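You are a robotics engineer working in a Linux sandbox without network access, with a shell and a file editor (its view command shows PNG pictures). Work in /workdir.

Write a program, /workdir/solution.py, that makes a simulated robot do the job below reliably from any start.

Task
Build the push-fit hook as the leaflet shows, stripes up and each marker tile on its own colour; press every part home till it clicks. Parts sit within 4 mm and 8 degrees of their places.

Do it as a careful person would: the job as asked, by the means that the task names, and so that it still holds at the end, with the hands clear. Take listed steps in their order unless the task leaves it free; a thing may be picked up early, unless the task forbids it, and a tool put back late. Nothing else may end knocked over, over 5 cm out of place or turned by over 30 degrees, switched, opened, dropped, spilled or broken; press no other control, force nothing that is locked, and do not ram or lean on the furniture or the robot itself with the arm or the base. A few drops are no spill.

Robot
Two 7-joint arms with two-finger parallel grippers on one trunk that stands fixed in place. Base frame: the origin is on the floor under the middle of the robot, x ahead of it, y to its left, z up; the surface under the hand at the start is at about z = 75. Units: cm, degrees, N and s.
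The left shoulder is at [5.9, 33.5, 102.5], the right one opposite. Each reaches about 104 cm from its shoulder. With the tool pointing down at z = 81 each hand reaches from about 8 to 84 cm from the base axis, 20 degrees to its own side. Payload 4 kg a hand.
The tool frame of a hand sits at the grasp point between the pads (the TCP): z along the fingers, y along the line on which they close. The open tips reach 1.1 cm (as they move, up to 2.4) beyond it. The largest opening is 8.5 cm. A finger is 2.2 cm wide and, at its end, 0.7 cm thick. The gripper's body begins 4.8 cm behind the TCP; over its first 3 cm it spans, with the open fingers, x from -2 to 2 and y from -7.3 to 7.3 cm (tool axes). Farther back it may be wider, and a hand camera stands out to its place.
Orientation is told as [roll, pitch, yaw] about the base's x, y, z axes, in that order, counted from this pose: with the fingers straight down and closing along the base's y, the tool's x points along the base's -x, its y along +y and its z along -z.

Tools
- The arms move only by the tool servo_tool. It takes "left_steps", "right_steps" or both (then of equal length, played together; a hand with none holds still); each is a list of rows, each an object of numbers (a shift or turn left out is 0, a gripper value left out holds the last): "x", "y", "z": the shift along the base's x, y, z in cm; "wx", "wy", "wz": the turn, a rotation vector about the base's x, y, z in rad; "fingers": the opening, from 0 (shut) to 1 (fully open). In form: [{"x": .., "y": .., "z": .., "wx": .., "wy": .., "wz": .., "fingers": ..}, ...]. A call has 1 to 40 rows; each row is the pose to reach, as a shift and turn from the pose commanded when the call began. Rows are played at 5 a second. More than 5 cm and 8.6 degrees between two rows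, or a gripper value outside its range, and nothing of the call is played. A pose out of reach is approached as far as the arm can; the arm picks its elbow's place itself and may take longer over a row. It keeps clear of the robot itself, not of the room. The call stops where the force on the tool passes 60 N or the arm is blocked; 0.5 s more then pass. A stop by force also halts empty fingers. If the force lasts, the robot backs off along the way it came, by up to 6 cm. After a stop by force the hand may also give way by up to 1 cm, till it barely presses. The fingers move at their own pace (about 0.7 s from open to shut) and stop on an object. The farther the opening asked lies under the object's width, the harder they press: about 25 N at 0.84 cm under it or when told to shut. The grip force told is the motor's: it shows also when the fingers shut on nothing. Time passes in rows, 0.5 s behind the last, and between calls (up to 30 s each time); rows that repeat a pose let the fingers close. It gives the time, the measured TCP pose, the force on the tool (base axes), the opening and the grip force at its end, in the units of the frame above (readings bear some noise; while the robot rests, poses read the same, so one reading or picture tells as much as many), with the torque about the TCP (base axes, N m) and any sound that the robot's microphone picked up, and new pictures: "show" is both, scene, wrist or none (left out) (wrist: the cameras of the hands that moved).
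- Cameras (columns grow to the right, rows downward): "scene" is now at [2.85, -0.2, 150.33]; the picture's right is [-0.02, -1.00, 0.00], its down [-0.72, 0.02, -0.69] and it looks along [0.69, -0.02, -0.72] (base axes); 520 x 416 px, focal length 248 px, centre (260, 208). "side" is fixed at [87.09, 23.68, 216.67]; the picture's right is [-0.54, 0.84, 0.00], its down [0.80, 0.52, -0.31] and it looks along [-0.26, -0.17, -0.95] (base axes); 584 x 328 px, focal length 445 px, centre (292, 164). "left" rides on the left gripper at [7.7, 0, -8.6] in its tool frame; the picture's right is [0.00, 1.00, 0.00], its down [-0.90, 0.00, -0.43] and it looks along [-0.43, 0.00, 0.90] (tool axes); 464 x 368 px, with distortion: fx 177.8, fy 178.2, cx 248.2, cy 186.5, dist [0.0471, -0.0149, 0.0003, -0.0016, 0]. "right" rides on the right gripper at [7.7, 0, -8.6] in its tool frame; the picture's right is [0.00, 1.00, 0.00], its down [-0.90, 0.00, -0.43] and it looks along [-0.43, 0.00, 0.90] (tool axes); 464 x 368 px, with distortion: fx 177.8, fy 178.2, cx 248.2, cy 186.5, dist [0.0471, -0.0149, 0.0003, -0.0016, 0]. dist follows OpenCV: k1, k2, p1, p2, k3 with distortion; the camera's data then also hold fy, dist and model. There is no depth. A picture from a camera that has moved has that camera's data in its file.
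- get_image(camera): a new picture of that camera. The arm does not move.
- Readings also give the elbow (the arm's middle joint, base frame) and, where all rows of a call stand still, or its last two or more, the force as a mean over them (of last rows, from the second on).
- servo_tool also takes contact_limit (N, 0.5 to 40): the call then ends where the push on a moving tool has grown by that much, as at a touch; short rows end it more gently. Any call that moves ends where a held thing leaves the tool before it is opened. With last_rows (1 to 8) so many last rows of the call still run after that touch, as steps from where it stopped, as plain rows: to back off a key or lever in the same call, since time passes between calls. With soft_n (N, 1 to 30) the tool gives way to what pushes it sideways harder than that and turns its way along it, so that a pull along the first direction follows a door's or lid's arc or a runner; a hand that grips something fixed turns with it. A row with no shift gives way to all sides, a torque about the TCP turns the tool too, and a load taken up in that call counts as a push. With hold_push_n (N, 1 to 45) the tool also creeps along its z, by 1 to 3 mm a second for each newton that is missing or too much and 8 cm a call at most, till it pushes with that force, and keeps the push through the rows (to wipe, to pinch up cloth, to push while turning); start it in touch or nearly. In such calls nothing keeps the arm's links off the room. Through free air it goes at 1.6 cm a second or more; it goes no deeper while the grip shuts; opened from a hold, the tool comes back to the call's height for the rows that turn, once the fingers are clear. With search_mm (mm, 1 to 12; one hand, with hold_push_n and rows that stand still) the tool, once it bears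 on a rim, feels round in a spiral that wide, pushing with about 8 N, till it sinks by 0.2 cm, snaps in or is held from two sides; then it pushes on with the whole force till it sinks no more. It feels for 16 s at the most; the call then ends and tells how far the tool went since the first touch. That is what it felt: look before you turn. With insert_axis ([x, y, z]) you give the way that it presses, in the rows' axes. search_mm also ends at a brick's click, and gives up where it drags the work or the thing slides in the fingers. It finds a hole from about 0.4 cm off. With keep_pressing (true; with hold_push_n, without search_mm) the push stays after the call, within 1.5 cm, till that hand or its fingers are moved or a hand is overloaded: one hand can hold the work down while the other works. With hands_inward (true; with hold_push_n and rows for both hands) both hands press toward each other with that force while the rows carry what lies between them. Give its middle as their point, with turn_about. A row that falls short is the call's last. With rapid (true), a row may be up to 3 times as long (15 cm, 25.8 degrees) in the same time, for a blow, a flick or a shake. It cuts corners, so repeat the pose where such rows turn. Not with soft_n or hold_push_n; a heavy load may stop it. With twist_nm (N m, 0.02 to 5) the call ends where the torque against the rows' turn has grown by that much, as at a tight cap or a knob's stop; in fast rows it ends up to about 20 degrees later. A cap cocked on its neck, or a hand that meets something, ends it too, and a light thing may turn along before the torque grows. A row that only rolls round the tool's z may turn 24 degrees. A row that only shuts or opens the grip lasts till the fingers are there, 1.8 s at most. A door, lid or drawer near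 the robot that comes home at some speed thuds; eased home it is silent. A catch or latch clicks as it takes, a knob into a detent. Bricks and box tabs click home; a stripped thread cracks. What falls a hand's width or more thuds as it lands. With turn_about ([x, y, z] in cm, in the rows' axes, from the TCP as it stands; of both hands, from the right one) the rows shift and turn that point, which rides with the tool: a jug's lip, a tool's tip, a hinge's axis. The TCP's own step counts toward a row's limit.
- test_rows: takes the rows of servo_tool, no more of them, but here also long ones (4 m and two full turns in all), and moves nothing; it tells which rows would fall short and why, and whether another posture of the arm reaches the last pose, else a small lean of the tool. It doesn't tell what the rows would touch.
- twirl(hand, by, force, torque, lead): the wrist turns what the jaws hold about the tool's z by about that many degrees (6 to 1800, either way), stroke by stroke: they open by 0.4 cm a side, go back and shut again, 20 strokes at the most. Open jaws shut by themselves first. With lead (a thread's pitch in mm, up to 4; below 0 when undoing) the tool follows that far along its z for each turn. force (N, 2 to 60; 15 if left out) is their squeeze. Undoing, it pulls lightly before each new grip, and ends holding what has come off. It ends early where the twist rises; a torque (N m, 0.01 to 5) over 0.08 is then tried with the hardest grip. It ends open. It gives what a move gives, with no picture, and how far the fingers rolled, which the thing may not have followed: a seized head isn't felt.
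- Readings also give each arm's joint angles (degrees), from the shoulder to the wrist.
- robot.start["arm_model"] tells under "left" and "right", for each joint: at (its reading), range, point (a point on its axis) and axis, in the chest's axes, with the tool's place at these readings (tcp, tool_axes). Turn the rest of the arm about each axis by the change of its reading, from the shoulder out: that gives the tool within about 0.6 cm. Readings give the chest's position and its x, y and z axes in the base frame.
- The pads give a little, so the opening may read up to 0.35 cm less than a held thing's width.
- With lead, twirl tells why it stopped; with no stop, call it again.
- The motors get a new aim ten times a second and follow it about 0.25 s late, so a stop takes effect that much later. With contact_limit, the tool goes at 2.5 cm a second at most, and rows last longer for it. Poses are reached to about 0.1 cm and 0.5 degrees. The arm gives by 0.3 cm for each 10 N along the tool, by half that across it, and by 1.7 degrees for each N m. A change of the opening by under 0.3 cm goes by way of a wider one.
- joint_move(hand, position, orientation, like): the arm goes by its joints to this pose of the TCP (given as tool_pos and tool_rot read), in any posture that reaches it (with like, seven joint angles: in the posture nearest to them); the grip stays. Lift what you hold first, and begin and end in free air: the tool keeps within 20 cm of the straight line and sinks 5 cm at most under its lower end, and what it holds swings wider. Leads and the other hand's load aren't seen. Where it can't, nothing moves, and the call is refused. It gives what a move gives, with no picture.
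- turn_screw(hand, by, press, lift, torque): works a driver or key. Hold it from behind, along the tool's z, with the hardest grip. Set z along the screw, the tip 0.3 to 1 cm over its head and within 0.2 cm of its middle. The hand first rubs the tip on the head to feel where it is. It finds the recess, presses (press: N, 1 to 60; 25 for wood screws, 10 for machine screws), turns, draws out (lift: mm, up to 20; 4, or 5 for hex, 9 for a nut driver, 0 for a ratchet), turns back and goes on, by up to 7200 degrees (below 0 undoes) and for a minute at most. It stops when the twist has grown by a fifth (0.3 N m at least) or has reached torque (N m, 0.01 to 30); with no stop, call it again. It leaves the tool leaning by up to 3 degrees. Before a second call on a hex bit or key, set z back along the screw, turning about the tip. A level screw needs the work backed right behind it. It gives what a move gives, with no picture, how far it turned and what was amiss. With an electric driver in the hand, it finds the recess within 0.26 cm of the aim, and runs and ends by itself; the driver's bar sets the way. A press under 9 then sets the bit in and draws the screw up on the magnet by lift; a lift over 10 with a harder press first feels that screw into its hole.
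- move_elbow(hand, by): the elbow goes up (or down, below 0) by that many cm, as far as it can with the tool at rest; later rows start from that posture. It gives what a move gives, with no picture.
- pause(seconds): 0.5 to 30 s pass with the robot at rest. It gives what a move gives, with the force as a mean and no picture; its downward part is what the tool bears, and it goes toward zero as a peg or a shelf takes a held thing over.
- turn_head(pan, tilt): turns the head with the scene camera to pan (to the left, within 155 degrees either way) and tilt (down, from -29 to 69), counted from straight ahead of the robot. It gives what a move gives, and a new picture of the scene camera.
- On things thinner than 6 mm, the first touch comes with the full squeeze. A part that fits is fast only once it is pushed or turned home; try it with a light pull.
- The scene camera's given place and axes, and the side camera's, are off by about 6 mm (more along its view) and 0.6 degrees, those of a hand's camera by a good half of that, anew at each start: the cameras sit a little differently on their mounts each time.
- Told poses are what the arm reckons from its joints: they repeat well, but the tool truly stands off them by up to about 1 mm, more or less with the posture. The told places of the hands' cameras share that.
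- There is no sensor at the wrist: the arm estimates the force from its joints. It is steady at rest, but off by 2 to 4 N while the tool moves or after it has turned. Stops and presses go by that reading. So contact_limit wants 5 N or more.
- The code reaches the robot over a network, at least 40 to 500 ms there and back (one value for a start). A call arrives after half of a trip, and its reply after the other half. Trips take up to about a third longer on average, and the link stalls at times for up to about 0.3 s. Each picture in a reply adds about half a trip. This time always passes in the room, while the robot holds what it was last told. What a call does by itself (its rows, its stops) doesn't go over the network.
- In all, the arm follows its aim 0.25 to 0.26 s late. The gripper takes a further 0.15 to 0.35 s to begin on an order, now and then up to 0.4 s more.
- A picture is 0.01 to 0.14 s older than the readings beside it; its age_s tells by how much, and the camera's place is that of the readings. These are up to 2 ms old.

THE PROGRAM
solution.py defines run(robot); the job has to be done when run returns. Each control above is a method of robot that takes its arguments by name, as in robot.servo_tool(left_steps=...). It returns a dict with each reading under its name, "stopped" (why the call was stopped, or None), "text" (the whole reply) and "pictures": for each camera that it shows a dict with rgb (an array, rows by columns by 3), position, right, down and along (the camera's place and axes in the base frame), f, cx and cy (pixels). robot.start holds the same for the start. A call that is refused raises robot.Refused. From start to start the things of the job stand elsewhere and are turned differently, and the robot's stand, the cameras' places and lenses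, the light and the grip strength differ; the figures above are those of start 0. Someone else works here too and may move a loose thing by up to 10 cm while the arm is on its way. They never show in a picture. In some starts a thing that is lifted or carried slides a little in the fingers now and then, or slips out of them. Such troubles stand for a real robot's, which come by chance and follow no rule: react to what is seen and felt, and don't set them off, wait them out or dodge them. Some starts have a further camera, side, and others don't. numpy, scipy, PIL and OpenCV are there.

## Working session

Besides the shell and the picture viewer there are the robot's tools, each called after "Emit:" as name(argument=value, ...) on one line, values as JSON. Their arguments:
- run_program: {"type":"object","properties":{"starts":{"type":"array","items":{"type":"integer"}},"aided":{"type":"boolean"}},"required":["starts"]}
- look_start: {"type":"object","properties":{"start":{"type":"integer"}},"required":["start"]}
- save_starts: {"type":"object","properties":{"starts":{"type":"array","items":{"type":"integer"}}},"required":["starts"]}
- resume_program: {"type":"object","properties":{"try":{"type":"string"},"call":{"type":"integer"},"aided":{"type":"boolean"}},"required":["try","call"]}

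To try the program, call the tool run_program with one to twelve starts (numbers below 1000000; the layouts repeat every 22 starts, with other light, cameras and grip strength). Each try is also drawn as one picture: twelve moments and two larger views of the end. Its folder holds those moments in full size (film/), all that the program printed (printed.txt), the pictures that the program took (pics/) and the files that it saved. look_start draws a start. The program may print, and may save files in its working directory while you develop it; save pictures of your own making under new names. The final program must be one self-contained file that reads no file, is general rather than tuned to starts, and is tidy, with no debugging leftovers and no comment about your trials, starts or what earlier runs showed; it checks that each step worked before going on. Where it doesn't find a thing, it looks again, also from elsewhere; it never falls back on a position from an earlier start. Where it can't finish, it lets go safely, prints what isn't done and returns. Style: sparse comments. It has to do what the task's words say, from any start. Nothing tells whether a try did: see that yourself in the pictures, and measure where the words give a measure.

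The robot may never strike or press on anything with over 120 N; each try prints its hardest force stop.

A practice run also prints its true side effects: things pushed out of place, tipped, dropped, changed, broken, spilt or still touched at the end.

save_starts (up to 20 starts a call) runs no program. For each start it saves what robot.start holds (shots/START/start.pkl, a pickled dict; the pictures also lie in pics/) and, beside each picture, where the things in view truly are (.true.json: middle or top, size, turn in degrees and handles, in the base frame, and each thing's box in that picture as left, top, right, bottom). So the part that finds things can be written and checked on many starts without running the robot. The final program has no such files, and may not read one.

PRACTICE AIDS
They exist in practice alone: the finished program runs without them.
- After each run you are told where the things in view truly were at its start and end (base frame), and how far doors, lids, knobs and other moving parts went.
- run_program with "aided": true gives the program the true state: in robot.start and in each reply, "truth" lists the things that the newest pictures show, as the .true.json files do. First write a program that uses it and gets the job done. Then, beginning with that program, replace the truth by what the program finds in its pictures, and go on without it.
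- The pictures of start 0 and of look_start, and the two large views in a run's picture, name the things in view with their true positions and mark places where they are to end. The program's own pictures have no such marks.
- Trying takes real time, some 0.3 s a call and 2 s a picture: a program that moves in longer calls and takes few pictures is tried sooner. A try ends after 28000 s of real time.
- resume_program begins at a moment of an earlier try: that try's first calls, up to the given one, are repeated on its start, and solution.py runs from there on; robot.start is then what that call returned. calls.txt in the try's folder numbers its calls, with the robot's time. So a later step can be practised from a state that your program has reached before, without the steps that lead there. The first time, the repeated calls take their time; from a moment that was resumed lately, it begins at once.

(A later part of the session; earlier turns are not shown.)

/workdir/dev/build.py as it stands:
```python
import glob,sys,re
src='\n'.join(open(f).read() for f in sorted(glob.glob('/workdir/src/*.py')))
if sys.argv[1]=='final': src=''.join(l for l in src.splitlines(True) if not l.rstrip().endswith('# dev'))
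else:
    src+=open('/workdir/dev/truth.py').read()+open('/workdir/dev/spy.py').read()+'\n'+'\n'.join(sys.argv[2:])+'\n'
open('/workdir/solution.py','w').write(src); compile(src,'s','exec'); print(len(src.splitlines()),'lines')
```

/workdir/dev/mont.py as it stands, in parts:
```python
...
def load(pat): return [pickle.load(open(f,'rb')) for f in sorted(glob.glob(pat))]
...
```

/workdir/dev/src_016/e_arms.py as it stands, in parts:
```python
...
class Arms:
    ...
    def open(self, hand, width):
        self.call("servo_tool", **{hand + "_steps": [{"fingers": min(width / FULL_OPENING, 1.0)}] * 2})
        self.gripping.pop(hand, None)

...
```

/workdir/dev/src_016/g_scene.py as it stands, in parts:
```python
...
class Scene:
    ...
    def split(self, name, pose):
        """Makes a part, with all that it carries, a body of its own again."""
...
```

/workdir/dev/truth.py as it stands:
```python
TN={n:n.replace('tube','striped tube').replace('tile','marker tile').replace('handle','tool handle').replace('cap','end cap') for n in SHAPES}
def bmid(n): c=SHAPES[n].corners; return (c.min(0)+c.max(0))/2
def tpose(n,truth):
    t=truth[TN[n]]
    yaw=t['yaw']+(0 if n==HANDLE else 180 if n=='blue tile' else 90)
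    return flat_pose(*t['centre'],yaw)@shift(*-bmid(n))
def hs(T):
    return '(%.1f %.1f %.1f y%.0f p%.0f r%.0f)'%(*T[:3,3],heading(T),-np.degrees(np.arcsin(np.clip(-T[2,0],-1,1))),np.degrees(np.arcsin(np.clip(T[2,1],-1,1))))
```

Emit:
run_program(starts=[100,101,102,103,104,105,106,107,108,109])

```text
start 100: the program ran to its end; ended at 1050 s after 571 calls; force stops 0; side effects: none; picture: runs/016_start100/film.png
truly, at the start (base frame, cm): tool handle middle [63.5, 8.8, 76.4], turned -135.0 degrees; orange striped tube middle [76.6, 50.2, 76.8], turned -92.0 degrees; red tee middle [78.0, -20.4, 77.5], turned -90.0 degrees; purple striped tube middle [77.3, 43.8, 76.8], turned -92.0 degrees; green elbow middle [78.1, -32.5, 77.5], turned -90.0 degrees; teal striped tube middle [78.1, 37.3, 76.8], turned -92.0 degrees; blue tee middle [68.5, -20.4, 77.5], turned -90.0 degrees; black elbow middle [68.6, -32.5, 76.8], turned -90.0 degrees; yellow striped tube middle [66.0, 37.8, 76.8], turned -92.0 degrees; orange tip middle [65.8, 44.2, 76.8], turned -92.0 degrees; grey end cap middle [64.9, 50.7, 76.8], turned -92.0 degrees; red marker tile middle [55.4, -13.5, 76.2], turned 129.0 degrees; green marker tile middle [54.0, -22.2, 76.2], turned -169.0 degrees; blue marker tile middle [68.7, -9.7, 76.2], turned 150.0 degrees; tube tray middle [71.8, 44.0, 75.6], turned -92.0 degrees; fittings tray middle [71.0, -27.0, 75.9], turned -90.0 degrees
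truly, at the end (base frame, cm): tool handle middle [67.7, 20.2, 76.4], turned 91.0 degrees; orange striped tube middle [67.8, 11.5, 76.4], turned 1.0 degrees; red tee middle [67.9, 4.4, 77.1], turned 1.0 degrees; purple striped tube middle [68.0, -1.7, 76.4], turned 1.0 degrees; green elbow middle [67.0, -7.7, 77.1], turned 1.0 degrees; teal striped tube middle [62.7, -9.5, 76.4], turned -89.0 degrees; blue tee middle [57.7, -9.6, 77.1], turned -89.0 degrees; black elbow middle [53.1, -8.5, 76.4], turned -89.0 degrees; yellow striped tube middle [51.3, -5.0, 76.4], turned -179.0 degrees; orange tip middle [51.3, -1.5, 76.4], turned 179.0 degrees; grey end cap middle [67.7, 25.2, 76.4], turned -179.0 degrees; red marker tile middle [67.9, 4.5, 79.2], turned 1.0 degrees; green marker tile middle [68.1, -9.4, 79.2], turned 1.0 degrees; blue marker tile middle [57.8, -9.6, 79.2], turned -89.0 degrees; tube tray middle [71.8, 44.0, 75.6], turned -92.0 degrees; fittings tray middle [71.0, -27.0, 75.9], turned -90.0 degrees
truly, parts that move: table scale tare button slides from 0 (shut) to 2 (open) mm: -0 at the start, -0 to -0 on the way, -0 at the end

start 101: the program ran to its end; ended at 1512 s after 767 calls; force stops 0; side effects: none; picture: runs/016_start101/film.png
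truly, at the start (base frame, cm): tool handle middle [55.0, 14.1, 76.4], turned -46.0 degrees; orange striped tube middle [68.9, 45.5, 76.8], turned -104.0 degrees; red tee middle [68.0, -25.4, 77.5], turned -90.0 degrees; purple striped tube middle [68.4, 39.1, 76.8], turned -104.0 degrees; green elbow middle [68.1, -37.5, 77.5], turned -90.0 degrees; teal striped tube middle [67.9, 32.6, 76.8], turned -104.0 degrees; blue tee middle [58.5, -25.4, 77.5], turned -90.0 degrees; black elbow middle [58.6, -37.5, 76.8], turned -90.0 degrees; yellow striped tube middle [56.1, 35.4, 76.8], turned -104.0 degrees; orange tip middle [57.2, 41.8, 76.8], turned -104.0 degrees; grey end cap middle [57.6, 48.3, 76.8], turned -104.0 degrees; red marker tile middle [41.5, -2.9, 76.2], turned -34.0 degrees; green marker tile middle [45.3, -30.7, 76.2], turned -99.0 degrees; blue marker tile middle [43.9, -46.0, 76.2], turned -45.0 degrees; tube tray middle [63.0, 40.4, 75.6], turned -104.0 degrees; fittings tray middle [61.0, -32.0, 75.9], turned -90.0 degrees
truly, at the end (base frame, cm): tool handle middle [58.7, 16.7, 76.4], turned 92.0 degrees; orange striped tube middle [59.0, 7.9, 76.4], turned 2.0 degrees; red tee middle [59.3, 0.8, 77.1], turned 2.0 degrees; purple striped tube middle [59.6, -5.2, 76.4], turned 2.0 degrees; green elbow middle [58.7, -11.2, 77.1], turned 2.0 degrees; teal striped tube middle [54.5, -13.2, 76.4], turned -88.0 degrees; blue tee middle [49.5, -13.4, 77.1], turned -88.0 degrees; black elbow middle [44.9, -12.5, 76.4], turned -88.0 degrees; yellow striped tube middle [43.0, -9.0, 76.4], turned -178.0 degrees; orange tip middle [42.8, -5.5, 76.4], turned -179.0 degrees; grey end cap middle [58.5, 21.6, 76.4], turned -178.0 degrees; red marker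 tile middle [59.3, 0.9, 79.2], turned 2.0 degrees; green marker tile middle [59.9, -13.0, 79.2], turned 2.0 degrees; blue marker tile middle [49.6, -13.4, 79.2], turned -88.0 degrees; tube tray middle [63.0, 40.4, 75.6], turned -104.0 degrees; fittings tray middle [61.0, -32.0, 75.9], turned -90.0 degrees
truly, parts that move: table scale tare button slides from 0 (shut) to 2 (open) mm: -0 at the start, -0 to -0 on the way, -0 at the end
orange tube: the left fingers are 0.8 cm apart instead of 2.8
orange tube: the handle is not where it was
green tile: the tile did not click home

start 102: the program ran to its end; ended at 1044 s after 562 calls; force stops 0; side effects: none; picture: runs/016_start102/film.png
truly, at the start (base frame, cm): tool handle middle [65.4, -8.7, 76.4], turned -106.0 degrees; orange striped tube middle [77.7, 40.6, 76.8], turned -103.0 degrees; red tee middle [78.1, -29.7, 77.5], turned -88.0 degrees; purple striped tube middle [77.2, 34.2, 76.8], turned -103.0 degrees; green elbow middle [78.6, -41.8, 77.5], turned -88.0 degrees; teal striped tube middle [76.8, 27.7, 76.8], turned -103.0 degrees; blue tee middle [68.6, -30.0, 77.5], turned -88.0 degrees; black elbow middle [69.1, -42.1, 76.8], turned -88.0 degrees; yellow striped tube middle [65.0, 30.4, 76.8], turned -103.0 degrees; orange tip middle [66.0, 36.7, 76.8], turned -103.0 degrees; grey end cap middle [66.3, 43.2, 76.8], turned -103.0 degrees; red marker tile middle [55.4, -41.9, 76.2], turned 116.0 degrees; green marker tile middle [56.8, -34.8, 76.0], turned -177.0 degrees; blue marker tile middle [59.7, -20.0, 76.2], turned 168.0 degrees; fittings tray middle [71.3, -36.5, 75.9], turned -88.0 degrees
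truly, at the end (base frame, cm): tool handle middle [65.1, 12.1, 76.4], turned 95.0 degrees; orange striped tube middle [65.9, 3.4, 76.4], turned 5.0 degrees; red tee middle [66.5, -3.6, 77.1], turned 5.0 degrees; purple striped tube middle [67.1, -9.7, 76.4], turned 5.0 degrees; green elbow middle [66.5, -15.7, 77.1], turned 5.0 degrees; teal striped tube middle [62.4, -17.9, 76.4], turned -85.0 degrees; blue tee middle [57.4, -18.3, 77.1], turned -85.0 degrees; black elbow middle [52.8, -17.7, 76.4], turned -85.0 degrees; yellow striped tube middle [50.7, -14.3, 76.4], turned -175.0 degrees; orange tip middle [50.4, -10.8, 76.4], turned -176.0 degrees; grey end cap middle [64.6, 17.0, 76.4], turned -175.0 degrees; red marker tile middle [66.5, -3.5, 79.2], turned 5.0 degrees; green marker tile middle [67.8, -17.4, 79.2], turned 5.0 degrees; blue marker tile middle [57.5, -18.3, 79.2], turned -85.0 degrees; fittings tray middle [71.3, -36.5, 75.9], turned -88.0 degrees; tube tray middle [71.8, 35.4, 75.6], turned -103.0 degrees
truly, parts that move: table scale tare button slides from 0 (shut) to 2 (open) mm: -0 at the start, -0 to -0 on the way, -0 at the end

start 103: the program ran to its end; ended at 1070 s after 619 calls; force stops 0; side effects: none; picture: runs/016_start103/film.png
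truly, at the start (base frame, cm): tool handle middle [57.2, -2.4, 76.4], turned -73.0 degrees; orange striped tube middle [71.2, 30.3, 76.8], turned -86.0 degrees; red tee middle [73.0, -40.4, 77.5], turned -90.0 degrees; purple striped tube middle [72.7, 24.0, 76.8], turned -86.0 degrees; green elbow middle [73.1, -52.5, 77.5], turned -90.0 degrees; teal striped tube middle [74.2, 17.6, 76.8], turned -86.0 degrees; blue tee middle [63.5, -40.4, 77.5], turned -90.0 degrees; black elbow middle [63.6, -52.5, 76.8], turned -90.0 degrees; yellow striped tube middle [62.2, 16.7, 76.8], turned -86.0 degrees; orange tip middle [61.2, 23.1, 76.8], turned -86.0 degrees; grey end cap middle [59.6, 29.4, 76.8], turned -86.0 degrees; red marker tile middle [49.4, -45.3, 76.2], turned 165.0 degrees; green marker tile middle [62.1, -60.2, 76.4], turned 178.0 degrees; blue marker tile middle [52.4, -23.8, 76.2], turned -150.0 degrees; fittings tray middle [66.0, -47.0, 75.9], turned -90.0 degrees; tube tray middle [67.2, 23.5, 75.6], turned -86.0 degrees
truly, at the end (base frame, cm): tool handle middle [50.0, 8.3, 76.4], turned 120.0 degrees; orange striped tube middle [54.4, 0.7, 76.4], turned 30.0 degrees; red tee middle [58.0, -5.4, 77.1], turned 30.0 degrees; purple striped tube middle [61.0, -10.7, 76.4], turned 30.0 degrees; green elbow middle [63.1, -16.4, 77.1], turned 30.0 degrees; teal striped tube middle [60.3, -20.1, 76.4], turned -60.0 degrees; blue tee middle [55.9, -22.6, 77.1], turned -60.0 degrees; black elbow middle [51.5, -24.0, 76.4], turned -60.0 degrees; yellow striped tube middle [48.2, -21.8, 76.4], turned -150.0 degrees; orange tip middle [46.4, -18.7, 76.4], turned -151.0 degrees; grey end cap middle [47.5, 12.5, 76.4], turned -150.0 degrees; red marker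 tile middle [57.9, -5.3, 79.2], turned 31.0 degrees; green marker tile middle [65.0, -17.4, 79.2], turned 30.0 degrees; blue marker tile middle [56.0, -22.6, 79.2], turned -60.0 degrees; fittings tray middle [66.0, -47.0, 75.9], turned -90.0 degrees; table scale tare button middle [69.4, 47.0, 76.9], slid to -0.0 (shut 0.0, open 0.2)
truly, parts that move: table scale tare button slides from 0 (shut) to 2 (open) mm: -0 at the start, -0 to -0 on the way, -0 at the end
orange tube: the handle is not where it was

start 104: the program ran to its end; ended at 1202 s after 593 calls; force stops 0; side effects: none; picture: runs/016_start104/film.png
truly, at the start (base frame, cm): tool handle middle [54.0, -0.5, 76.4], turned -170.0 degrees; orange striped tube middle [63.9, 39.5, 76.8], turned -112.0 degrees; red tee middle [63.3, -32.5, 77.5], turned -93.0 degrees; purple striped tube middle [62.5, 33.2, 76.8], turned -112.0 degrees; green elbow middle [62.8, -44.6, 77.5], turned -93.0 degrees; teal striped tube middle [61.0, 26.9, 76.8], turned -112.0 degrees; blue tee middle [53.8, -32.0, 77.5], turned -93.0 degrees; black elbow middle [53.3, -44.1, 76.8], turned -93.0 degrees; yellow striped tube middle [49.8, 31.4, 76.8], turned -112.0 degrees; orange tip middle [51.8, 37.5, 76.8], turned -112.0 degrees; grey end cap middle [53.1, 43.9, 76.8], turned -112.0 degrees; red marker tile middle [38.4, -15.5, 76.2], turned -14.0 degrees; green marker tile middle [33.5, -10.2, 76.2], turned 117.0 degrees; blue marker tile middle [53.3, -22.6, 76.2], turned -21.0 degrees; fittings tray middle [56.0, -38.8, 75.9], turned -93.0 degrees; tube tray middle [57.3, 35.3, 75.6], turned -112.0 degrees
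truly, at the end (base frame, cm): tool handle middle [61.1, 9.5, 76.4], turned 87.0 degrees; orange striped tube middle [60.6, 0.8, 76.4], turned -3.0 degrees; red tee middle [60.1, -6.3, 77.1], turned -3.0 degrees; purple striped tube middle [59.8, -12.4, 76.4], turned -4.0 degrees; green elbow middle [58.3, -18.2, 77.1], turned -4.0 degrees; teal striped tube middle [53.9, -19.8, 76.4], turned -94.0 degrees; blue tee middle [48.9, -19.5, 77.1], turned -94.0 degrees; black elbow middle [44.4, -18.1, 76.4], turned -94.0 degrees; yellow striped tube middle [42.8, -14.5, 76.4], turned 176.0 degrees; orange tip middle [43.1, -10.9, 76.4], turned 176.0 degrees; grey end cap middle [61.4, 14.4, 76.4], turned 177.0 degrees; red marker tile middle [60.1, -6.2, 79.2], turned -3.0 degrees; green marker tile middle [59.3, -20.1, 79.2], turned -4.0 degrees; blue marker tile middle [49.0, -19.5, 79.2], turned -94.0 degrees; fittings tray middle [56.0, -38.8, 75.9], turned -93.0 degrees; tube tray middle [57.3, 35.3, 75.6], turned -112.0 degrees
truly, parts that move: table scale tare button slides from 0 (shut) to 2 (open) mm: -0 at the start, -0 to -0 on the way, -0 at the end; test lamp switch turns from -7 (shut) to 7 (open) degrees: 7 at the start, 7 to 7 on the way, 7 at the end
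orange tube: the red tile is not where it was

start 105: the program ran to its end; ended at 1015 s after 547 calls; force stops 0; side effects: none; picture: runs/016_start105/film.png
truly, at the start (base frame, cm): tool handle middle [37.9, -37.0, 76.4], turned -95.0 degrees; orange striped tube middle [61.2, 34.3, 76.8], turned -95.0 degrees; red tee middle [63.0, -35.4, 77.5], turned -90.0 degrees; purple striped tube middle [61.7, 27.9, 76.8], turned -95.0 degrees; green elbow middle [63.1, -47.5, 77.5], turned -90.0 degrees; teal striped tube middle [62.2, 21.4, 76.8], turned -95.0 degrees; blue tee middle [53.5, -35.4, 77.5], turned -90.0 degrees; black elbow middle [53.6, -47.5, 76.8], turned -90.0 degrees; yellow striped tube middle [50.2, 22.4, 76.8], turned -95.0 degrees; orange tip middle [50.2, 28.8, 76.8], turned -95.0 degrees; grey end cap middle [49.6, 35.3, 76.8], turned -95.0 degrees; red marker tile middle [40.4, -8.9, 76.2], turned -123.0 degrees; green marker tile middle [52.4, -17.0, 76.2], turned 135.0 degrees; blue marker tile middle [41.1, -51.5, 76.2], turned 75.0 degrees; fittings tray middle [56.0, -42.0, 75.9], turned -90.0 degrees; tube tray middle [56.2, 28.3, 75.6], turned -95.0 degrees
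truly, at the end (base frame, cm): tool handle middle [60.1, 5.1, 76.4], turned 90.0 degrees; orange striped tube middle [60.1, -3.7, 76.4], turned 0.0 degrees; red tee middle [60.1, -10.8, 77.1], turned 0.0 degrees; purple striped tube middle [60.1, -16.8, 76.4], turned 0.0 degrees; green elbow middle [59.0, -22.8, 77.1], turned 0.0 degrees; teal striped tube middle [54.7, -24.6, 76.4], turned -90.0 degrees; blue tee middle [49.6, -24.6, 77.1], turned -90.0 degrees; black elbow middle [45.1, -23.5, 76.4], turned -90.0 degrees; yellow striped tube middle [43.3, -20.0, 76.4], turned -180.0 degrees; orange tip middle [43.3, -16.5, 76.4], turned 179.0 degrees; grey end cap middle [60.1, 10.0, 76.4], turned -180.0 degrees; red marker tile middle [60.1, -10.7, 79.2], turned 0.0 degrees; green marker tile middle [60.1, -24.6, 79.2], turned 0.0 degrees; blue marker tile middle [49.7, -24.6, 79.2], turned -90.0 degrees; fittings tray middle [56.0, -42.0, 75.9], turned -90.0 degrees; table scale tare button middle [59.4, 52.0, 76.9], slid to -0.0 (shut 0.0, open 0.2)
truly, parts that move: table scale tare button slides from 0 (shut) to 2 (open) mm: -0 at the start, -0 to -0 on the way, -0 at the end

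start 106: the program ran to its end; ended at 1382 s after 768 calls; force stops 0; side effects: none; picture: runs/016_start106/film.png
truly, at the start (base frame, cm): tool handle middle [39.3, -39.4, 76.4], turned -68.0 degrees; orange striped tube middle [62.5, 31.5, 76.8], turned -98.0 degrees; red tee middle [63.0, -40.4, 77.5], turned -90.0 degrees; purple striped tube middle [62.6, 25.0, 76.8], turned -98.0 degrees; green elbow middle [63.1, -52.5, 77.5], turned -90.0 degrees; teal striped tube middle [62.7, 18.5, 76.8], turned -98.0 degrees; blue tee middle [53.5, -40.4, 77.5], turned -90.0 degrees; black elbow middle [53.6, -52.5, 76.8], turned -90.0 degrees; yellow striped tube middle [50.8, 20.1, 76.8], turned -98.0 degrees; orange tip middle [51.2, 26.5, 76.8], turned -98.0 degrees; grey end cap middle [50.9, 33.0, 76.8], turned -98.0 degrees; red marker tile middle [41.7, -8.2, 76.2], turned -137.0 degrees; green marker tile middle [44.1, -17.3, 76.2], turned 2.0 degrees; blue marker tile middle [45.1, -27.5, 76.2], turned 71.0 degrees; fittings tray middle [56.0, -47.0, 75.9], turned -90.0 degrees; tube tray middle [57.1, 25.7, 75.6], turned -98.0 degrees
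truly, at the end (base frame, cm): tool handle middle [61.3, 2.0, 76.4], turned 80.0 degrees; orange striped tube middle [59.8, -6.6, 76.4], turned -10.0 degrees; red tee middle [58.6, -13.6, 77.1], turned -10.0 degrees; purple striped tube middle [57.6, -19.6, 76.4], turned -10.0 degrees; green elbow middle [55.5, -25.3, 77.1], turned -10.0 degrees; teal striped tube middle [50.9, -26.3, 76.4], turned -100.0 degrees; blue tee middle [45.9, -25.5, 77.1], turned -100.0 degrees; black elbow middle [41.7, -23.6, 76.4], turned -100.0 degrees; yellow striped tube middle [40.5, -19.8, 76.4], turned 170.0 degrees; orange tip middle [41.1, -16.4, 76.4], turned 170.0 degrees; grey end cap middle [62.1, 6.9, 76.4], turned 170.0 degrees; red marker tile middle [58.6, -13.5, 79.2], turned -10.0 degrees; green marker tile middle [56.2, -27.2, 79.2], turned -10.0 degrees; blue marker tile middle [46.0, -25.5, 79.2], turned -100.0 degrees; fittings tray middle [56.0, -47.0, 75.9], turned -90.0 degrees; table scale tare button middle [59.4, 47.0, 76.9], slid to -0.0 (shut 0.0, open 0.2)
truly, parts that move: table scale tare button slides from 0 (shut) to 2 (open) mm: -0 at the start, -0 to -0 on the way, -0 at the end
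orange tube: the blue tile is not where it was
orange tube: the left hand stopped 8.6 cm and 121 degrees short of its goal
orange tube: servo_tool was refused: row 1 steps farther than a row can; nothing moved

start 107: the program ran to its end; ended at 1099 s after 569 calls; force stops 0; side effects: none; picture: runs/016_start107/film.png
truly, at the start (base frame, cm): tool handle middle [48.0, -13.0, 76.4], turned 76.0 degrees; orange striped tube middle [67.9, 32.5, 76.8], turned -102.0 degrees; red tee middle [68.0, -32.9, 77.5], turned -88.0 degrees; purple striped tube middle [67.5, 26.0, 76.8], turned -102.0 degrees; green elbow middle [68.5, -45.0, 77.5], turned -88.0 degrees; teal striped tube middle [67.1, 19.5, 76.8], turned -102.0 degrees; blue tee middle [58.5, -33.2, 77.5], turned -88.0 degrees; black elbow middle [59.0, -45.2, 76.8], turned -88.0 degrees; yellow striped tube middle [55.3, 22.1, 76.8], turned -102.0 degrees; orange tip middle [56.2, 28.5, 76.8], turned -102.0 degrees; grey end cap middle [56.5, 35.0, 76.8], turned -102.0 degrees; red marker tile middle [54.5, -10.0, 76.2], turned -157.0 degrees; green marker tile middle [42.2, -22.7, 76.2], turned 66.0 degrees; blue marker tile middle [47.7, -57.5, 76.2], turned -143.0 degrees; tube tray middle [62.1, 27.2, 75.6], turned -102.0 degrees; fittings tray middle [61.2, -39.7, 75.9], turned -88.0 degrees
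truly, at the end (base frame, cm): tool handle middle [44.8, 11.4, 76.4], turned 121.0 degrees; orange striped tube middle [49.2, 3.9, 76.4], turned 31.0 degrees; red tee middle [52.8, -2.2, 77.1], turned 31.0 degrees; purple striped tube middle [55.9, -7.5, 76.4], turned 31.0 degrees; green elbow middle [58.0, -13.1, 77.1], turned 31.0 degrees; teal striped tube middle [55.3, -16.9, 76.4], turned -59.0 degrees; blue tee middle [50.9, -19.5, 77.1], turned -59.0 degrees; black elbow middle [46.5, -20.8, 76.4], turned -59.0 degrees; yellow striped tube middle [43.1, -18.7, 76.4], turned -149.0 degrees; orange tip middle [41.3, -15.6, 76.4], turned -150.0 degrees; grey end cap middle [42.3, 15.6, 76.4], turned -149.0 degrees; red marker tile middle [52.8, -2.1, 79.2], turned 30.0 degrees; green marker tile middle [59.9, -14.1, 79.2], turned 31.0 degrees; blue marker tile middle [51.0, -19.4, 79.2], turned -60.0 degrees; fittings tray middle [61.2, -39.7, 75.9], turned -88.0 degrees; tube tray middle [62.1, 27.2, 75.6], turned -102.0 degrees
truly, parts that move: table scale tare button slides from 0 (shut) to 2 (open) mm: -0 at the start, -0 to -0 on the way, -0 at the end

start 108: the program ran to its end; ended at 1180 s after 664 calls; force stops 0; side effects: none; picture: runs/016_start108/film.png
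truly, at the start (base frame, cm): tool handle middle [52.2, -10.2, 76.4], turned -140.0 degrees; orange striped tube middle [60.3, 35.8, 76.8], turned -83.0 degrees; red tee middle [63.0, -35.4, 77.5], turned -90.0 degrees; purple striped tube middle [62.0, 29.6, 76.8], turned -83.0 degrees; green elbow middle [63.1, -47.5, 77.5], turned -90.0 degrees; teal striped tube middle [63.8, 23.4, 76.8], turned -83.0 degrees; blue tee middle [53.5, -35.4, 77.5], turned -90.0 degrees; black elbow middle [53.6, -47.5, 76.8], turned -90.0 degrees; yellow striped tube middle [51.9, 21.9, 76.8], turned -83.0 degrees; orange tip middle [50.6, 28.2, 76.8], turned -83.0 degrees; grey end cap middle [48.7, 34.4, 76.8], turned -83.0 degrees; red marker tile middle [34.8, -39.7, 76.2], turned 101.0 degrees; green marker tile middle [35.9, -48.6, 76.2], turned -90.0 degrees; blue marker tile middle [41.1, -21.5, 76.2], turned -106.0 degrees; fittings tray middle [56.0, -42.0, 75.9], turned -90.0 degrees; tube tray middle [56.5, 28.9, 75.6], turned -83.0 degrees
truly, at the end (base frame, cm): tool handle middle [68.2, 7.4, 76.4], turned 65.0 degrees; orange striped tube middle [64.6, -0.6, 76.4], turned -25.0 degrees; red tee middle [61.6, -7.1, 77.1], turned -25.0 degrees; purple striped tube middle [59.1, -12.6, 76.4], turned -25.0 degrees; green elbow middle [55.6, -17.6, 77.1], turned -25.0 degrees; teal striped tube middle [51.0, -17.4, 76.4], turned -115.0 degrees; blue tee middle [46.4, -15.3, 77.1], turned -115.0 degrees; black elbow middle [42.7, -12.4, 76.4], turned -115.0 degrees; yellow striped tube middle [42.6, -8.5, 76.4], turned 155.0 degrees; orange tip middle [44.0, -5.3, 76.4], turned 155.0 degrees; grey end cap middle [70.3, 11.8, 76.4], turned 155.0 degrees; red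 marker tile middle [61.7, -7.0, 79.2], turned -25.0 degrees; green marker tile middle [55.9, -19.6, 79.2], turned -25.0 degrees; blue marker tile middle [46.5, -15.4, 79.2], turned -115.0 degrees; fittings tray middle [56.0, -42.0, 75.9], turned -90.0 degrees; table scale tare button middle [59.4, 52.0, 76.9], slid to -0.0 (shut 0.0, open 0.2)
truly, parts that move: table scale tare button slides from 0 (shut) to 2 (open) mm: -0 at the start, -0 to -0 on the way, -0 at the end
orange tube: the handle is not where it was
teal tube: the left fingers are 0.0 cm apart instead of 2.8
red tile: the right fingers are 0.0 cm apart instead of 2.8

start 109: the program ran to its end; ended at 1059 s after 537 calls; force stops 0; side effects: none; picture: runs/016_start109/film.png
truly, at the start (base frame, cm): tool handle middle [58.9, -33.1, 76.4], turned 180.0 degrees; orange striped tube middle [66.8, 33.6, 76.8], turned -88.0 degrees; red tee middle [68.0, -40.4, 77.5], turned -90.0 degrees; purple striped tube middle [68.0, 27.2, 76.8], turned -88.0 degrees; green elbow middle [68.1, -52.5, 77.5], turned -90.0 degrees; teal striped tube middle [69.2, 20.9, 76.8], turned -88.0 degrees; blue tee middle [58.5, -40.4, 77.5], turned -90.0 degrees; black elbow middle [58.6, -52.5, 76.8], turned -90.0 degrees; yellow striped tube middle [57.1, 20.5, 76.8], turned -88.0 degrees; orange tip middle [56.4, 26.9, 76.8], turned -88.0 degrees; grey end cap middle [55.1, 33.2, 76.8], turned -88.0 degrees; red marker tile middle [45.0, -18.7, 76.2], turned -84.0 degrees; green marker tile middle [46.9, -60.5, 76.2], turned 5.0 degrees; blue marker tile middle [40.1, -32.6, 76.2], turned 118.0 degrees; fittings tray middle [61.0, -47.0, 75.9], turned -90.0 degrees; tube tray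 middle [62.4, 27.0, 75.6], turned -88.0 degrees
truly, at the end (base frame, cm): tool handle middle [64.3, 4.3, 76.4], turned 80.0 degrees; orange striped tube middle [62.8, -4.3, 76.4], turned -10.0 degrees; red tee middle [61.5, -11.3, 77.1], turned -10.0 degrees; purple striped tube middle [60.5, -17.2, 76.4], turned -10.0 degrees; green elbow middle [58.4, -22.9, 77.1], turned -10.0 degrees; teal striped tube middle [53.9, -24.0, 76.4], turned -100.0 degrees; blue tee middle [48.9, -23.1, 77.1], turned -100.0 degrees; black elbow middle [44.6, -21.2, 76.4], turned -100.0 degrees; yellow striped tube middle [43.4, -17.5, 76.4], turned 170.0 degrees; orange tip middle [44.1, -14.0, 76.4], turned 169.0 degrees; grey end cap middle [65.1, 9.2, 76.4], turned 170.0 degrees; red marker tile middle [61.6, -11.2, 79.2], turned -10.0 degrees; green marker tile middle [59.1, -24.9, 79.2], turned -10.0 degrees; blue marker tile middle [49.0, -23.1, 79.2], turned -100.0 degrees; fittings tray middle [61.0, -47.0, 75.9], turned -90.0 degrees; table scale tare button middle [64.4, 47.0, 76.9], slid to -0.0 (shut 0.0, open 0.2)
truly, parts that move: table scale tare button slides from 0 (shut) to 2 (open) mm: -0 at the start, -0 to -0 on the way, -0 at the end
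```

```bash
cd /workdir; ls runs/016_start106 runs/016_start106/film; ls runs/016_start106/pics | wc -l; cat runs/016_start106/printed.txt; sed -n 1,5p runs/016_start106/calls.txt | cut -c1-400; grep -n -i "stop\|refus\|short\|block" runs/016_start106/calls.txt | cut -c1-300 | head -20
```

```text
runs/016_start106:
calls.txt
film
film.png
pics
printed.txt
solution.py

runs/016_start106/film:
00_0s.png
01_62s.png
02_107s.png
03_165s.png
04_234s.png
05_323s.png
06_454s.png
07_628s.png
08_863s.png
09_1011s.png
10_1183s.png
11_1382s.png
408
orange tube: the blue tile is not where it was
orange tube: the left hand stopped 8.6 cm and 121 degrees short of its goal
orange tube: servo_tool was refused: row 1 steps farther than a row can; nothing moved
1 7.7 s joint_move
2 8.8 s servo_tool
3 12.6 s joint_move
4 13.6 s servo_tool
5 14.9 s servo_tool
```

View /workdir/runs/016_start106/film.png

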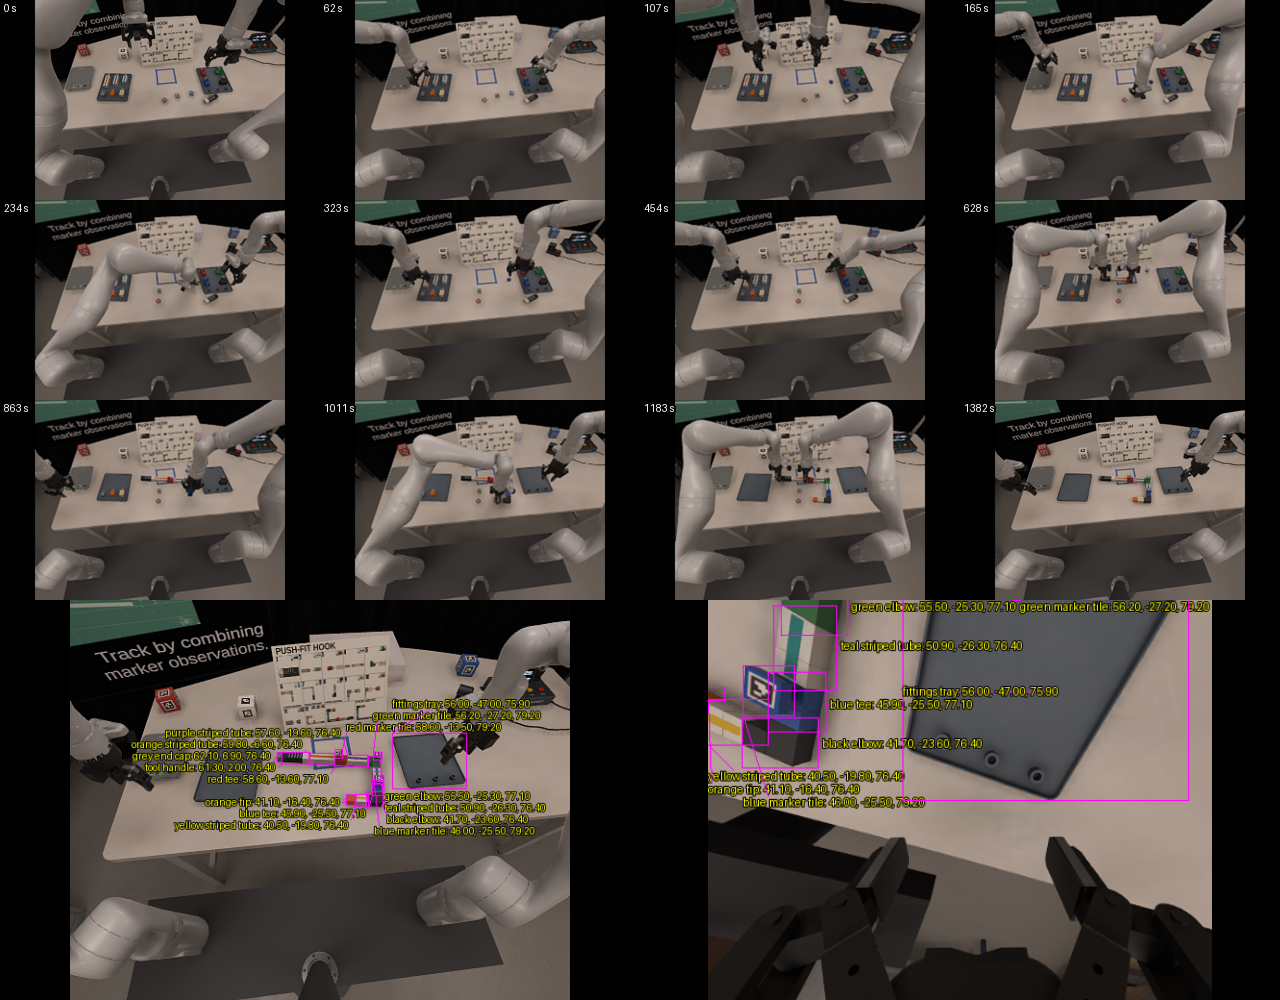

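```bash
cd /workdir && python dev/build.py dev
```

```text
1969 lines
```

Emit:
run_program(starts=[101,106], aided=true)

```text
start 101: the program ran to its end; ended at 1044 s after 523 calls; force stops 0; side effects: none; picture: runs/017_start101/film.png
truly, at the start (base frame, cm): tool handle middle [55.0, 14.1, 76.4], turned -46.0 degrees; orange striped tube middle [68.9, 45.5, 76.8], turned -104.0 degrees; red tee middle [68.0, -25.4, 77.5], turned -90.0 degrees; purple striped tube middle [68.4, 39.1, 76.8], turned -104.0 degrees; green elbow middle [68.1, -37.5, 77.5], turned -90.0 degrees; teal striped tube middle [67.9, 32.6, 76.8], turned -104.0 degrees; blue tee middle [58.5, -25.4, 77.5], turned -90.0 degrees; black elbow middle [58.6, -37.5, 76.8], turned -90.0 degrees; yellow striped tube middle [56.1, 35.4, 76.8], turned -104.0 degrees; orange tip middle [57.2, 41.8, 76.8], turned -104.0 degrees; grey end cap middle [57.6, 48.3, 76.8], turned -104.0 degrees; red marker tile middle [41.5, -2.9, 76.2], turned -34.0 degrees; green marker tile middle [45.3, -30.7, 76.2], turned -99.0 degrees; blue marker tile middle [43.9, -46.0, 76.2], turned -45.0 degrees; tube tray middle [63.0, 40.4, 75.6], turned -104.0 degrees; fittings tray middle [61.0, -32.0, 75.9], turned -90.0 degrees
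truly, at the end (base frame, cm): tool handle middle [68.3, 15.1, 76.4], turned 85.0 degrees; orange striped tube middle [67.6, 6.3, 76.4], turned -5.0 degrees; red tee middle [67.1, -0.7, 77.1], turned -5.0 degrees; purple striped tube middle [66.6, -6.8, 76.4], turned -5.0 degrees; green elbow middle [65.0, -12.6, 77.1], turned -5.0 degrees; teal striped tube middle [60.6, -14.1, 76.4], turned -95.0 degrees; blue tee middle [55.6, -13.7, 77.1], turned -95.0 degrees; black elbow middle [51.2, -12.2, 76.4], turned -95.0 degrees; yellow striped tube middle [49.7, -8.6, 76.4], turned 175.0 degrees; orange tip middle [50.0, -5.1, 76.4], turned 175.0 degrees; grey end cap middle [68.7, 20.0, 76.4], turned 175.0 degrees; red marker tile middle [67.1, -0.6, 79.2], turned -4.0 degrees; green marker tile middle [66.0, -14.5, 79.2], turned -4.0 degrees; blue marker tile middle [55.7, -13.7, 79.2], turned -94.0 degrees; tube tray middle [63.0, 40.4, 75.6], turned -104.0 degrees; fittings tray middle [61.0, -32.0, 75.9], turned -90.0 degrees
truly, parts that move: table scale tare button slides from 0 (shut) to 2 (open) mm: -0 at the start, -0 to -0 on the way, -0 at the end
calls 523 clock 1044 cpu 56 wall 1388

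start 106: the program ran to its end; ended at 1071 s after 575 calls; force stops 0; side effects: none; picture: runs/017_start106/film.png
truly, at the start (base frame, cm): tool handle middle [39.3, -39.4, 76.4], turned -68.0 degrees; orange striped tube middle [62.5, 31.5, 76.8], turned -98.0 degrees; red tee middle [63.0, -40.4, 77.5], turned -90.0 degrees; purple striped tube middle [62.6, 25.0, 76.8], turned -98.0 degrees; green elbow middle [63.1, -52.5, 77.5], turned -90.0 degrees; teal striped tube middle [62.7, 18.5, 76.8], turned -98.0 degrees; blue tee middle [53.5, -40.4, 77.5], turned -90.0 degrees; black elbow middle [53.6, -52.5, 76.8], turned -90.0 degrees; yellow striped tube middle [50.8, 20.1, 76.8], turned -98.0 degrees; orange tip middle [51.2, 26.5, 76.8], turned -98.0 degrees; grey end cap middle [50.9, 33.0, 76.8], turned -98.0 degrees; red marker tile middle [41.7, -8.2, 76.2], turned -137.0 degrees; green marker tile middle [44.1, -17.3, 76.2], turned 2.0 degrees; blue marker tile middle [45.1, -27.5, 76.2], turned 71.0 degrees; fittings tray middle [56.0, -47.0, 75.9], turned -90.0 degrees; tube tray middle [57.1, 25.7, 75.6], turned -98.0 degrees
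truly, at the end (base frame, cm): tool handle middle [61.1, 2.0, 76.4], turned 81.0 degrees; orange striped tube middle [59.7, -6.7, 76.4], turned -9.0 degrees; red tee middle [58.5, -13.6, 77.1], turned -9.0 degrees; purple striped tube middle [57.5, -19.6, 76.4], turned -10.0 degrees; green elbow middle [55.4, -25.3, 77.1], turned -10.0 degrees; teal striped tube middle [50.9, -26.4, 76.4], turned -100.0 degrees; blue tee middle [45.9, -25.6, 77.1], turned -100.0 degrees; black elbow middle [41.6, -23.7, 76.4], turned -100.0 degrees; yellow striped tube middle [40.5, -20.0, 76.4], turned 170.0 degrees; orange tip middle [41.1, -16.5, 76.4], turned 170.0 degrees; grey end cap middle [61.9, 6.8, 76.4], turned 171.0 degrees; red marker tile middle [58.5, -13.5, 79.2], turned -10.0 degrees; green marker tile middle [56.2, -27.3, 79.2], turned -10.0 degrees; blue marker tile middle [46.0, -25.6, 79.2], turned -99.0 degrees; fittings tray middle [56.0, -47.0, 75.9], turned -90.0 degrees; table scale tare button middle [59.4, 47.0, 76.9], slid to -0.0 (shut 0.0, open 0.2)
truly, parts that move: table scale tare button slides from 0 (shut) to 2 (open) mm: -0 at the start, -0 to -0 on the way, -0 at the end
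calls 575 clock 1070 cpu 62 wall 1434
```

```bash
cd /workdir && ls runs/016_start106/pics | head -8; cat runs/016_start106/pics/$(ls runs/016_start106/pics | grep json | sed -n 8p); echo; cat > dev/calls.py <<'E'
import sys,glob,json,os,numpy as np
from scipy.spatial.transform import Rotation
run,a,b=sys.argv[1],int(sys.argv[2]),int(sys.argv[3])
P=sorted(glob.glob('/workdir/runs/%s/pics/*.json'%run)); P=[p for p in P if not os.path.basename(p).startswith('000')]
k=0
M=np.c_[[0,1,0],[-.9026,0,-.4305],[-.4305,0,.9026]]
for l in open('/workdir/runs/%s/calls.txt'%run):
    n=int(l.split()[0]); x=''
    if 'get_image' in l:
        j=json.load(open(P[k])); j=j.get('camera',j) if isinstance(j.get('camera'),dict) else j
        R=np.c_[j['right'],j['down'],j['along']]@M.T; t=np.array(j['position'])-R@[7.7,0,-8.6]
        x='%s tcp %s rot %s'%(os.path.basename(P[k])[:-5],t.round(1),Rotation.from_matrix(R@np.diag([-1,1,-1])).as_euler('xyz',degrees=True).round(0)); k+=1
    if a<=n<=b: print(l.strip(),x)
E
python dev/calls.py 016_start106 25 175
```

```text
000_left.json
000_left.png
000_right.json
000_right.png
000_scene.json
000_scene.png
000_side.json
000_side.png
{"position": [38.72, -12.13, 108.86], "right": [-0.0024, 1.0, 0.0029], "down": [0.7935, 0.0002, 0.6085], "along": [0.6085, 0.0038, -0.7935], "f": 177.8, "cx": 248.2, "cy": 186.5, "fy": 178.2, "dist": [0.0471, -0.0149, 0.0003, -0.0016, 0], "model": "radial", "age_s": 0.098}
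25 40.1 s get_image 030_right tcp [ 56.  -47.1  87. ] rot [  5. -16. -36.]
26 62.3 s servo_tool 
27 62.5 s get_image 033_left tcp [55.3 30.4 86. ] rot [ 0. -0. 60.]
28 64.2 s servo_tool 
29 64.5 s get_image 035_left tcp [46.7 35.4 85.9] rot [ 0. -0. 60.]
30 66.2 s servo_tool 
31 66.4 s get_image 037_left tcp [55.5 40.7 85.9] rot [ 0. -0. 60.]
32 77.3 s servo_tool 
33 78.9 s joint_move 
34 80.2 s servo_tool 
35 80.3 s get_image 042_right tcp [ 42.7 -32.   85.9] rot [  0.   0. -30.]
36 82.2 s servo_tool 
37 82.3 s get_image 044_right tcp [ 47.6 -23.3  86. ] rot [ -0.  -0. -30.]
38 84.1 s servo_tool 
39 84.3 s get_image 047_right tcp [ 53.  -32.2  86. ] rot [ -0.  -0. -30.]
40 88.9 s servo_tool 
41 89.0 s get_image 050_right tcp [ 45.1 -27.5  83.1] rot [  0.  -0. -19.]
42 90.5 s servo_tool 
43 92.2 s servo_tool 
44 94.7 s joint_move 
45 95.8 s servo_tool 
46 98.1 s servo_tool 
47 100.0 s servo_tool 
48 100.1 s get_image 059_left tcp [ 48.1  23.9 102.1] rot [  0. -12.  -0.]
49 100.4 s get_image 060_right tcp [ 48. -24. 102.] rot [  0. -12.  -0.]
50 102.4 s servo_tool 
51 102.5 s get_image 062_left tcp [ 48.   11.9 101.9] rot [  0. -12.   0.]
52 102.8 s get_image 063_right tcp [ 48.1 -12.1 102. ] rot [  0. -12.  -0.]
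53 106.6 s servo_tool 
54 106.8 s get_image 066_left tcp [ 52.1  14.  102. ] rot [-0. -0. 90.]
55 107.1 s get_image 067_right tcp [ 52.1 -14.  102. ] rot [  0.   0. -90.]
56 109.9 s servo_tool 
57 110.1 s get_image 069_left tcp [ 52.1  42.  101.9] rot [ 0.  0. 90.]
58 110.4 s get_image 070_right tcp [ 52.  -42.1 102. ] rot [  0.   0. -90.]
59 114.6 s joint_move 
60 115.8 s servo_tool 
61 116.0 s get_image 074_left tcp [66.9 28.9 85.9] rot [ 0.  0. 60.]
62 118.0 s servo_tool 
63 118.2 s get_image 076_left tcp [58.1 33.8 86. ] rot [-0. -0. 60.]
64 120.0 s servo_tool 
65 120.2 s get_image 078_left tcp [67.1 39.2 86. ] rot [-0.  0. 60.]
66 123.6 s joint_move 
67 125.0 s servo_tool 
68 125.3 s get_image 082_right tcp [ 42.6 -32.   86. ] rot [  0.  -0. -30.]
69 127.2 s servo_tool 
70 127.3 s get_image 084_right tcp [ 47.6 -23.3  86. ] rot [  0.   0. -30.]
71 129.1 s servo_tool 
72 129.3 s get_image 086_right tcp [ 53.  -32.2  86. ] rot [  0.   0. -30.]
73 140.0 s servo_tool 
74 140.2 s get_image 089_right tcp [ 52.8 -34.2  86. ] rot [  0.   0. -30.]
75 142.2 s servo_tool 
76 142.4 s get_image 091_right tcp [ 57.8 -25.5  86. ] rot [  0.   0. -30.]
77 144.3 s servo_tool 
78 144.5 s get_image 093_right tcp [ 63.  -34.4  86. ] rot [ -0.  -0. -30.]
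79 148.1 s servo_tool 
80 150.6 s joint_move 
81 151.9 s servo_tool 
82 152.2 s get_image 098_right tcp [ 44.1 -22.4  86. ] rot [-0.  0.  0.]
83 154.0 s servo_tool 
84 154.2 s get_image 100_right tcp [ 44.2 -12.4  86. ] rot [0. 0. 0.]
85 155.9 s servo_tool 
86 156.2 s get_image 102_right tcp [ 53.2 -17.4  86. ] rot [-0.  0. -0.]
87 160.5 s servo_tool 
88 160.7 s get_image 105_right tcp [ 44.1 -17.3  83.1] rot [ 0. -0.  2.]
89 163.7 s servo_tool 
90 165.4 s servo_tool 
91 166.8 s servo_tool 
92 168.7 s servo_tool 
93 168.9 s get_image 111_right tcp [49.6 -5.5 82.8] rot [-0. -0. -0.]
94 170.2 s servo_tool 
95 173.1 s servo_tool 
96 174.6 s servo_tool 
97 176.0 s servo_tool 
98 178.0 s servo_tool 
99 178.2 s get_image 118_right tcp [ 41.7 -13.3  86. ] rot [ 0.  0. -0.]
100 179.9 s servo_tool 
101 180.2 s get_image 120_right tcp [41.7 -3.3 86. ] rot [ 0. -0. -0.]
102 181.9 s servo_tool 
103 182.2 s get_image 122_right tcp [50.7 -8.4 86. ] rot [ 0. -0.  0.]
104 185.3 s servo_tool 
105 188.8 s joint_move 
106 190.1 s servo_tool 
107 193.2 s joint_move 
108 194.7 s servo_tool 
109 194.9 s get_image 129_left tcp [41.7 -8.3 83.1] rot [-0.  0. 43.]
110 197.9 s servo_tool 
111 199.7 s servo_tool 
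112 201.2 s servo_tool 
113 202.6 s servo_tool 
114 202.8 s get_image 135_left tcp [41.6 -4.1 82.9] rot [-0. -0. 30.]
115 204.2 s servo_tool 
116 207.1 s servo_tool 
117 208.6 s servo_tool 
118 210.1 s servo_tool 
119 212.2 s joint_move 
120 213.5 s servo_tool 
121 213.7 s get_image 143_right tcp [ 51.  -32.3  85.9] rot [  0.   0. -60.]
122 215.5 s servo_tool 
123 215.7 s get_image 145_right tcp [ 59.6 -27.4  86. ] rot [  0.  -0. -60.]
124 217.4 s servo_tool 
125 217.6 s get_image 147_right tcp [ 59.7 -37.7  86. ] rot [  0.  -0. -60.]
126 220.6 s servo_tool 
127 222.8 s joint_move 
128 223.6 s joint_move 
129 225.1 s servo_tool 
130 229.1 s joint_move 
131 230.6 s servo_tool 
132 230.8 s get_image 155_left tcp [ 54.1 -28.9  83. ] rot [ -0. -30. -42.]
133 233.8 s servo_tool 
134 235.5 s servo_tool 
135 237.1 s servo_tool 
136 239.1 s servo_tool 
137 240.1 s joint_move 
138 241.6 s servo_tool 
139 245.3 s servo_tool 
140 246.8 s servo_tool 
141 248.3 s servo_tool 
142 249.6 s servo_tool 
143 251.1 s servo_tool 
144 256.7 s joint_move 
145 259.9 s joint_move 
146 261.0 s servo_tool 
147 264.2 s joint_move 
148 265.4 s servo_tool 
149 267.2 s servo_tool 
150 267.3 s get_image 176_left tcp [ 48.1  24.  102. ] rot [  0. -12.  -0.]
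151 267.6 s get_image 177_right tcp [ 48. -24. 102.] rot [  0. -12.  -0.]
152 269.6 s servo_tool 
153 269.9 s get_image 179_left tcp [ 48.   11.9 102. ] rot [ -0. -12.   0.]
154 270.1 s get_image 180_right tcp [ 48.1 -12.1 101.9] rot [ -0. -12.   0.]
155 273.9 s servo_tool 
156 274.1 s get_image 183_left tcp [ 52.   14.  101.9] rot [-0. -0. 90.]
157 274.4 s get_image 184_right tcp [ 52.  -14.1 102. ] rot [  0.   0. -90.]
158 277.2 s servo_tool 
159 277.4 s get_image 186_left tcp [ 52.1  41.9 102. ] rot [-0.  0. 90.]
160 277.7 s get_image 187_right tcp [ 52.1 -42.  102. ] rot [  0.   0. -90.]
161 280.9 s servo_tool 
162 281.0 s get_image 189_left tcp [ 56.   59.9 101.9] rot [  0.  -0. 110.]
163 281.3 s get_image 190_right tcp [ 56. -60. 102.] rot [  -0.   -0. -110.]
164 284.5 s servo_tool 
165 284.7 s get_image 192_left tcp [ 36.1  56.  101.9] rot [  0.   0. 130.]
166 284.9 s get_image 193_right tcp [ 36.1 -56.1 102. ] rot [   0.    0. -130.]
167 287.7 s servo_tool 
168 287.9 s get_image 195_left tcp [ 38.   29.9 102. ] rot [ -0.   0. 160.]
169 288.2 s get_image 196_right tcp [ 38.  -30.1 102. ] rot [  -0.    0. -160.]
170 290.6 s servo_tool 
171 290.8 s get_image 199_left tcp [ 52.   13.9 101.9] rot [ -0.   0. 160.]
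172 291.1 s get_image 200_right tcp [ 52.  -14.1 102. ] rot [   0.   -0. -160.]
173 296.5 s joint_move 
174 297.9 s servo_tool 
175 298.1 s get_image 203_left tcp [62.5 36.3 85.9] rot [ -0.   0. 180.]
```

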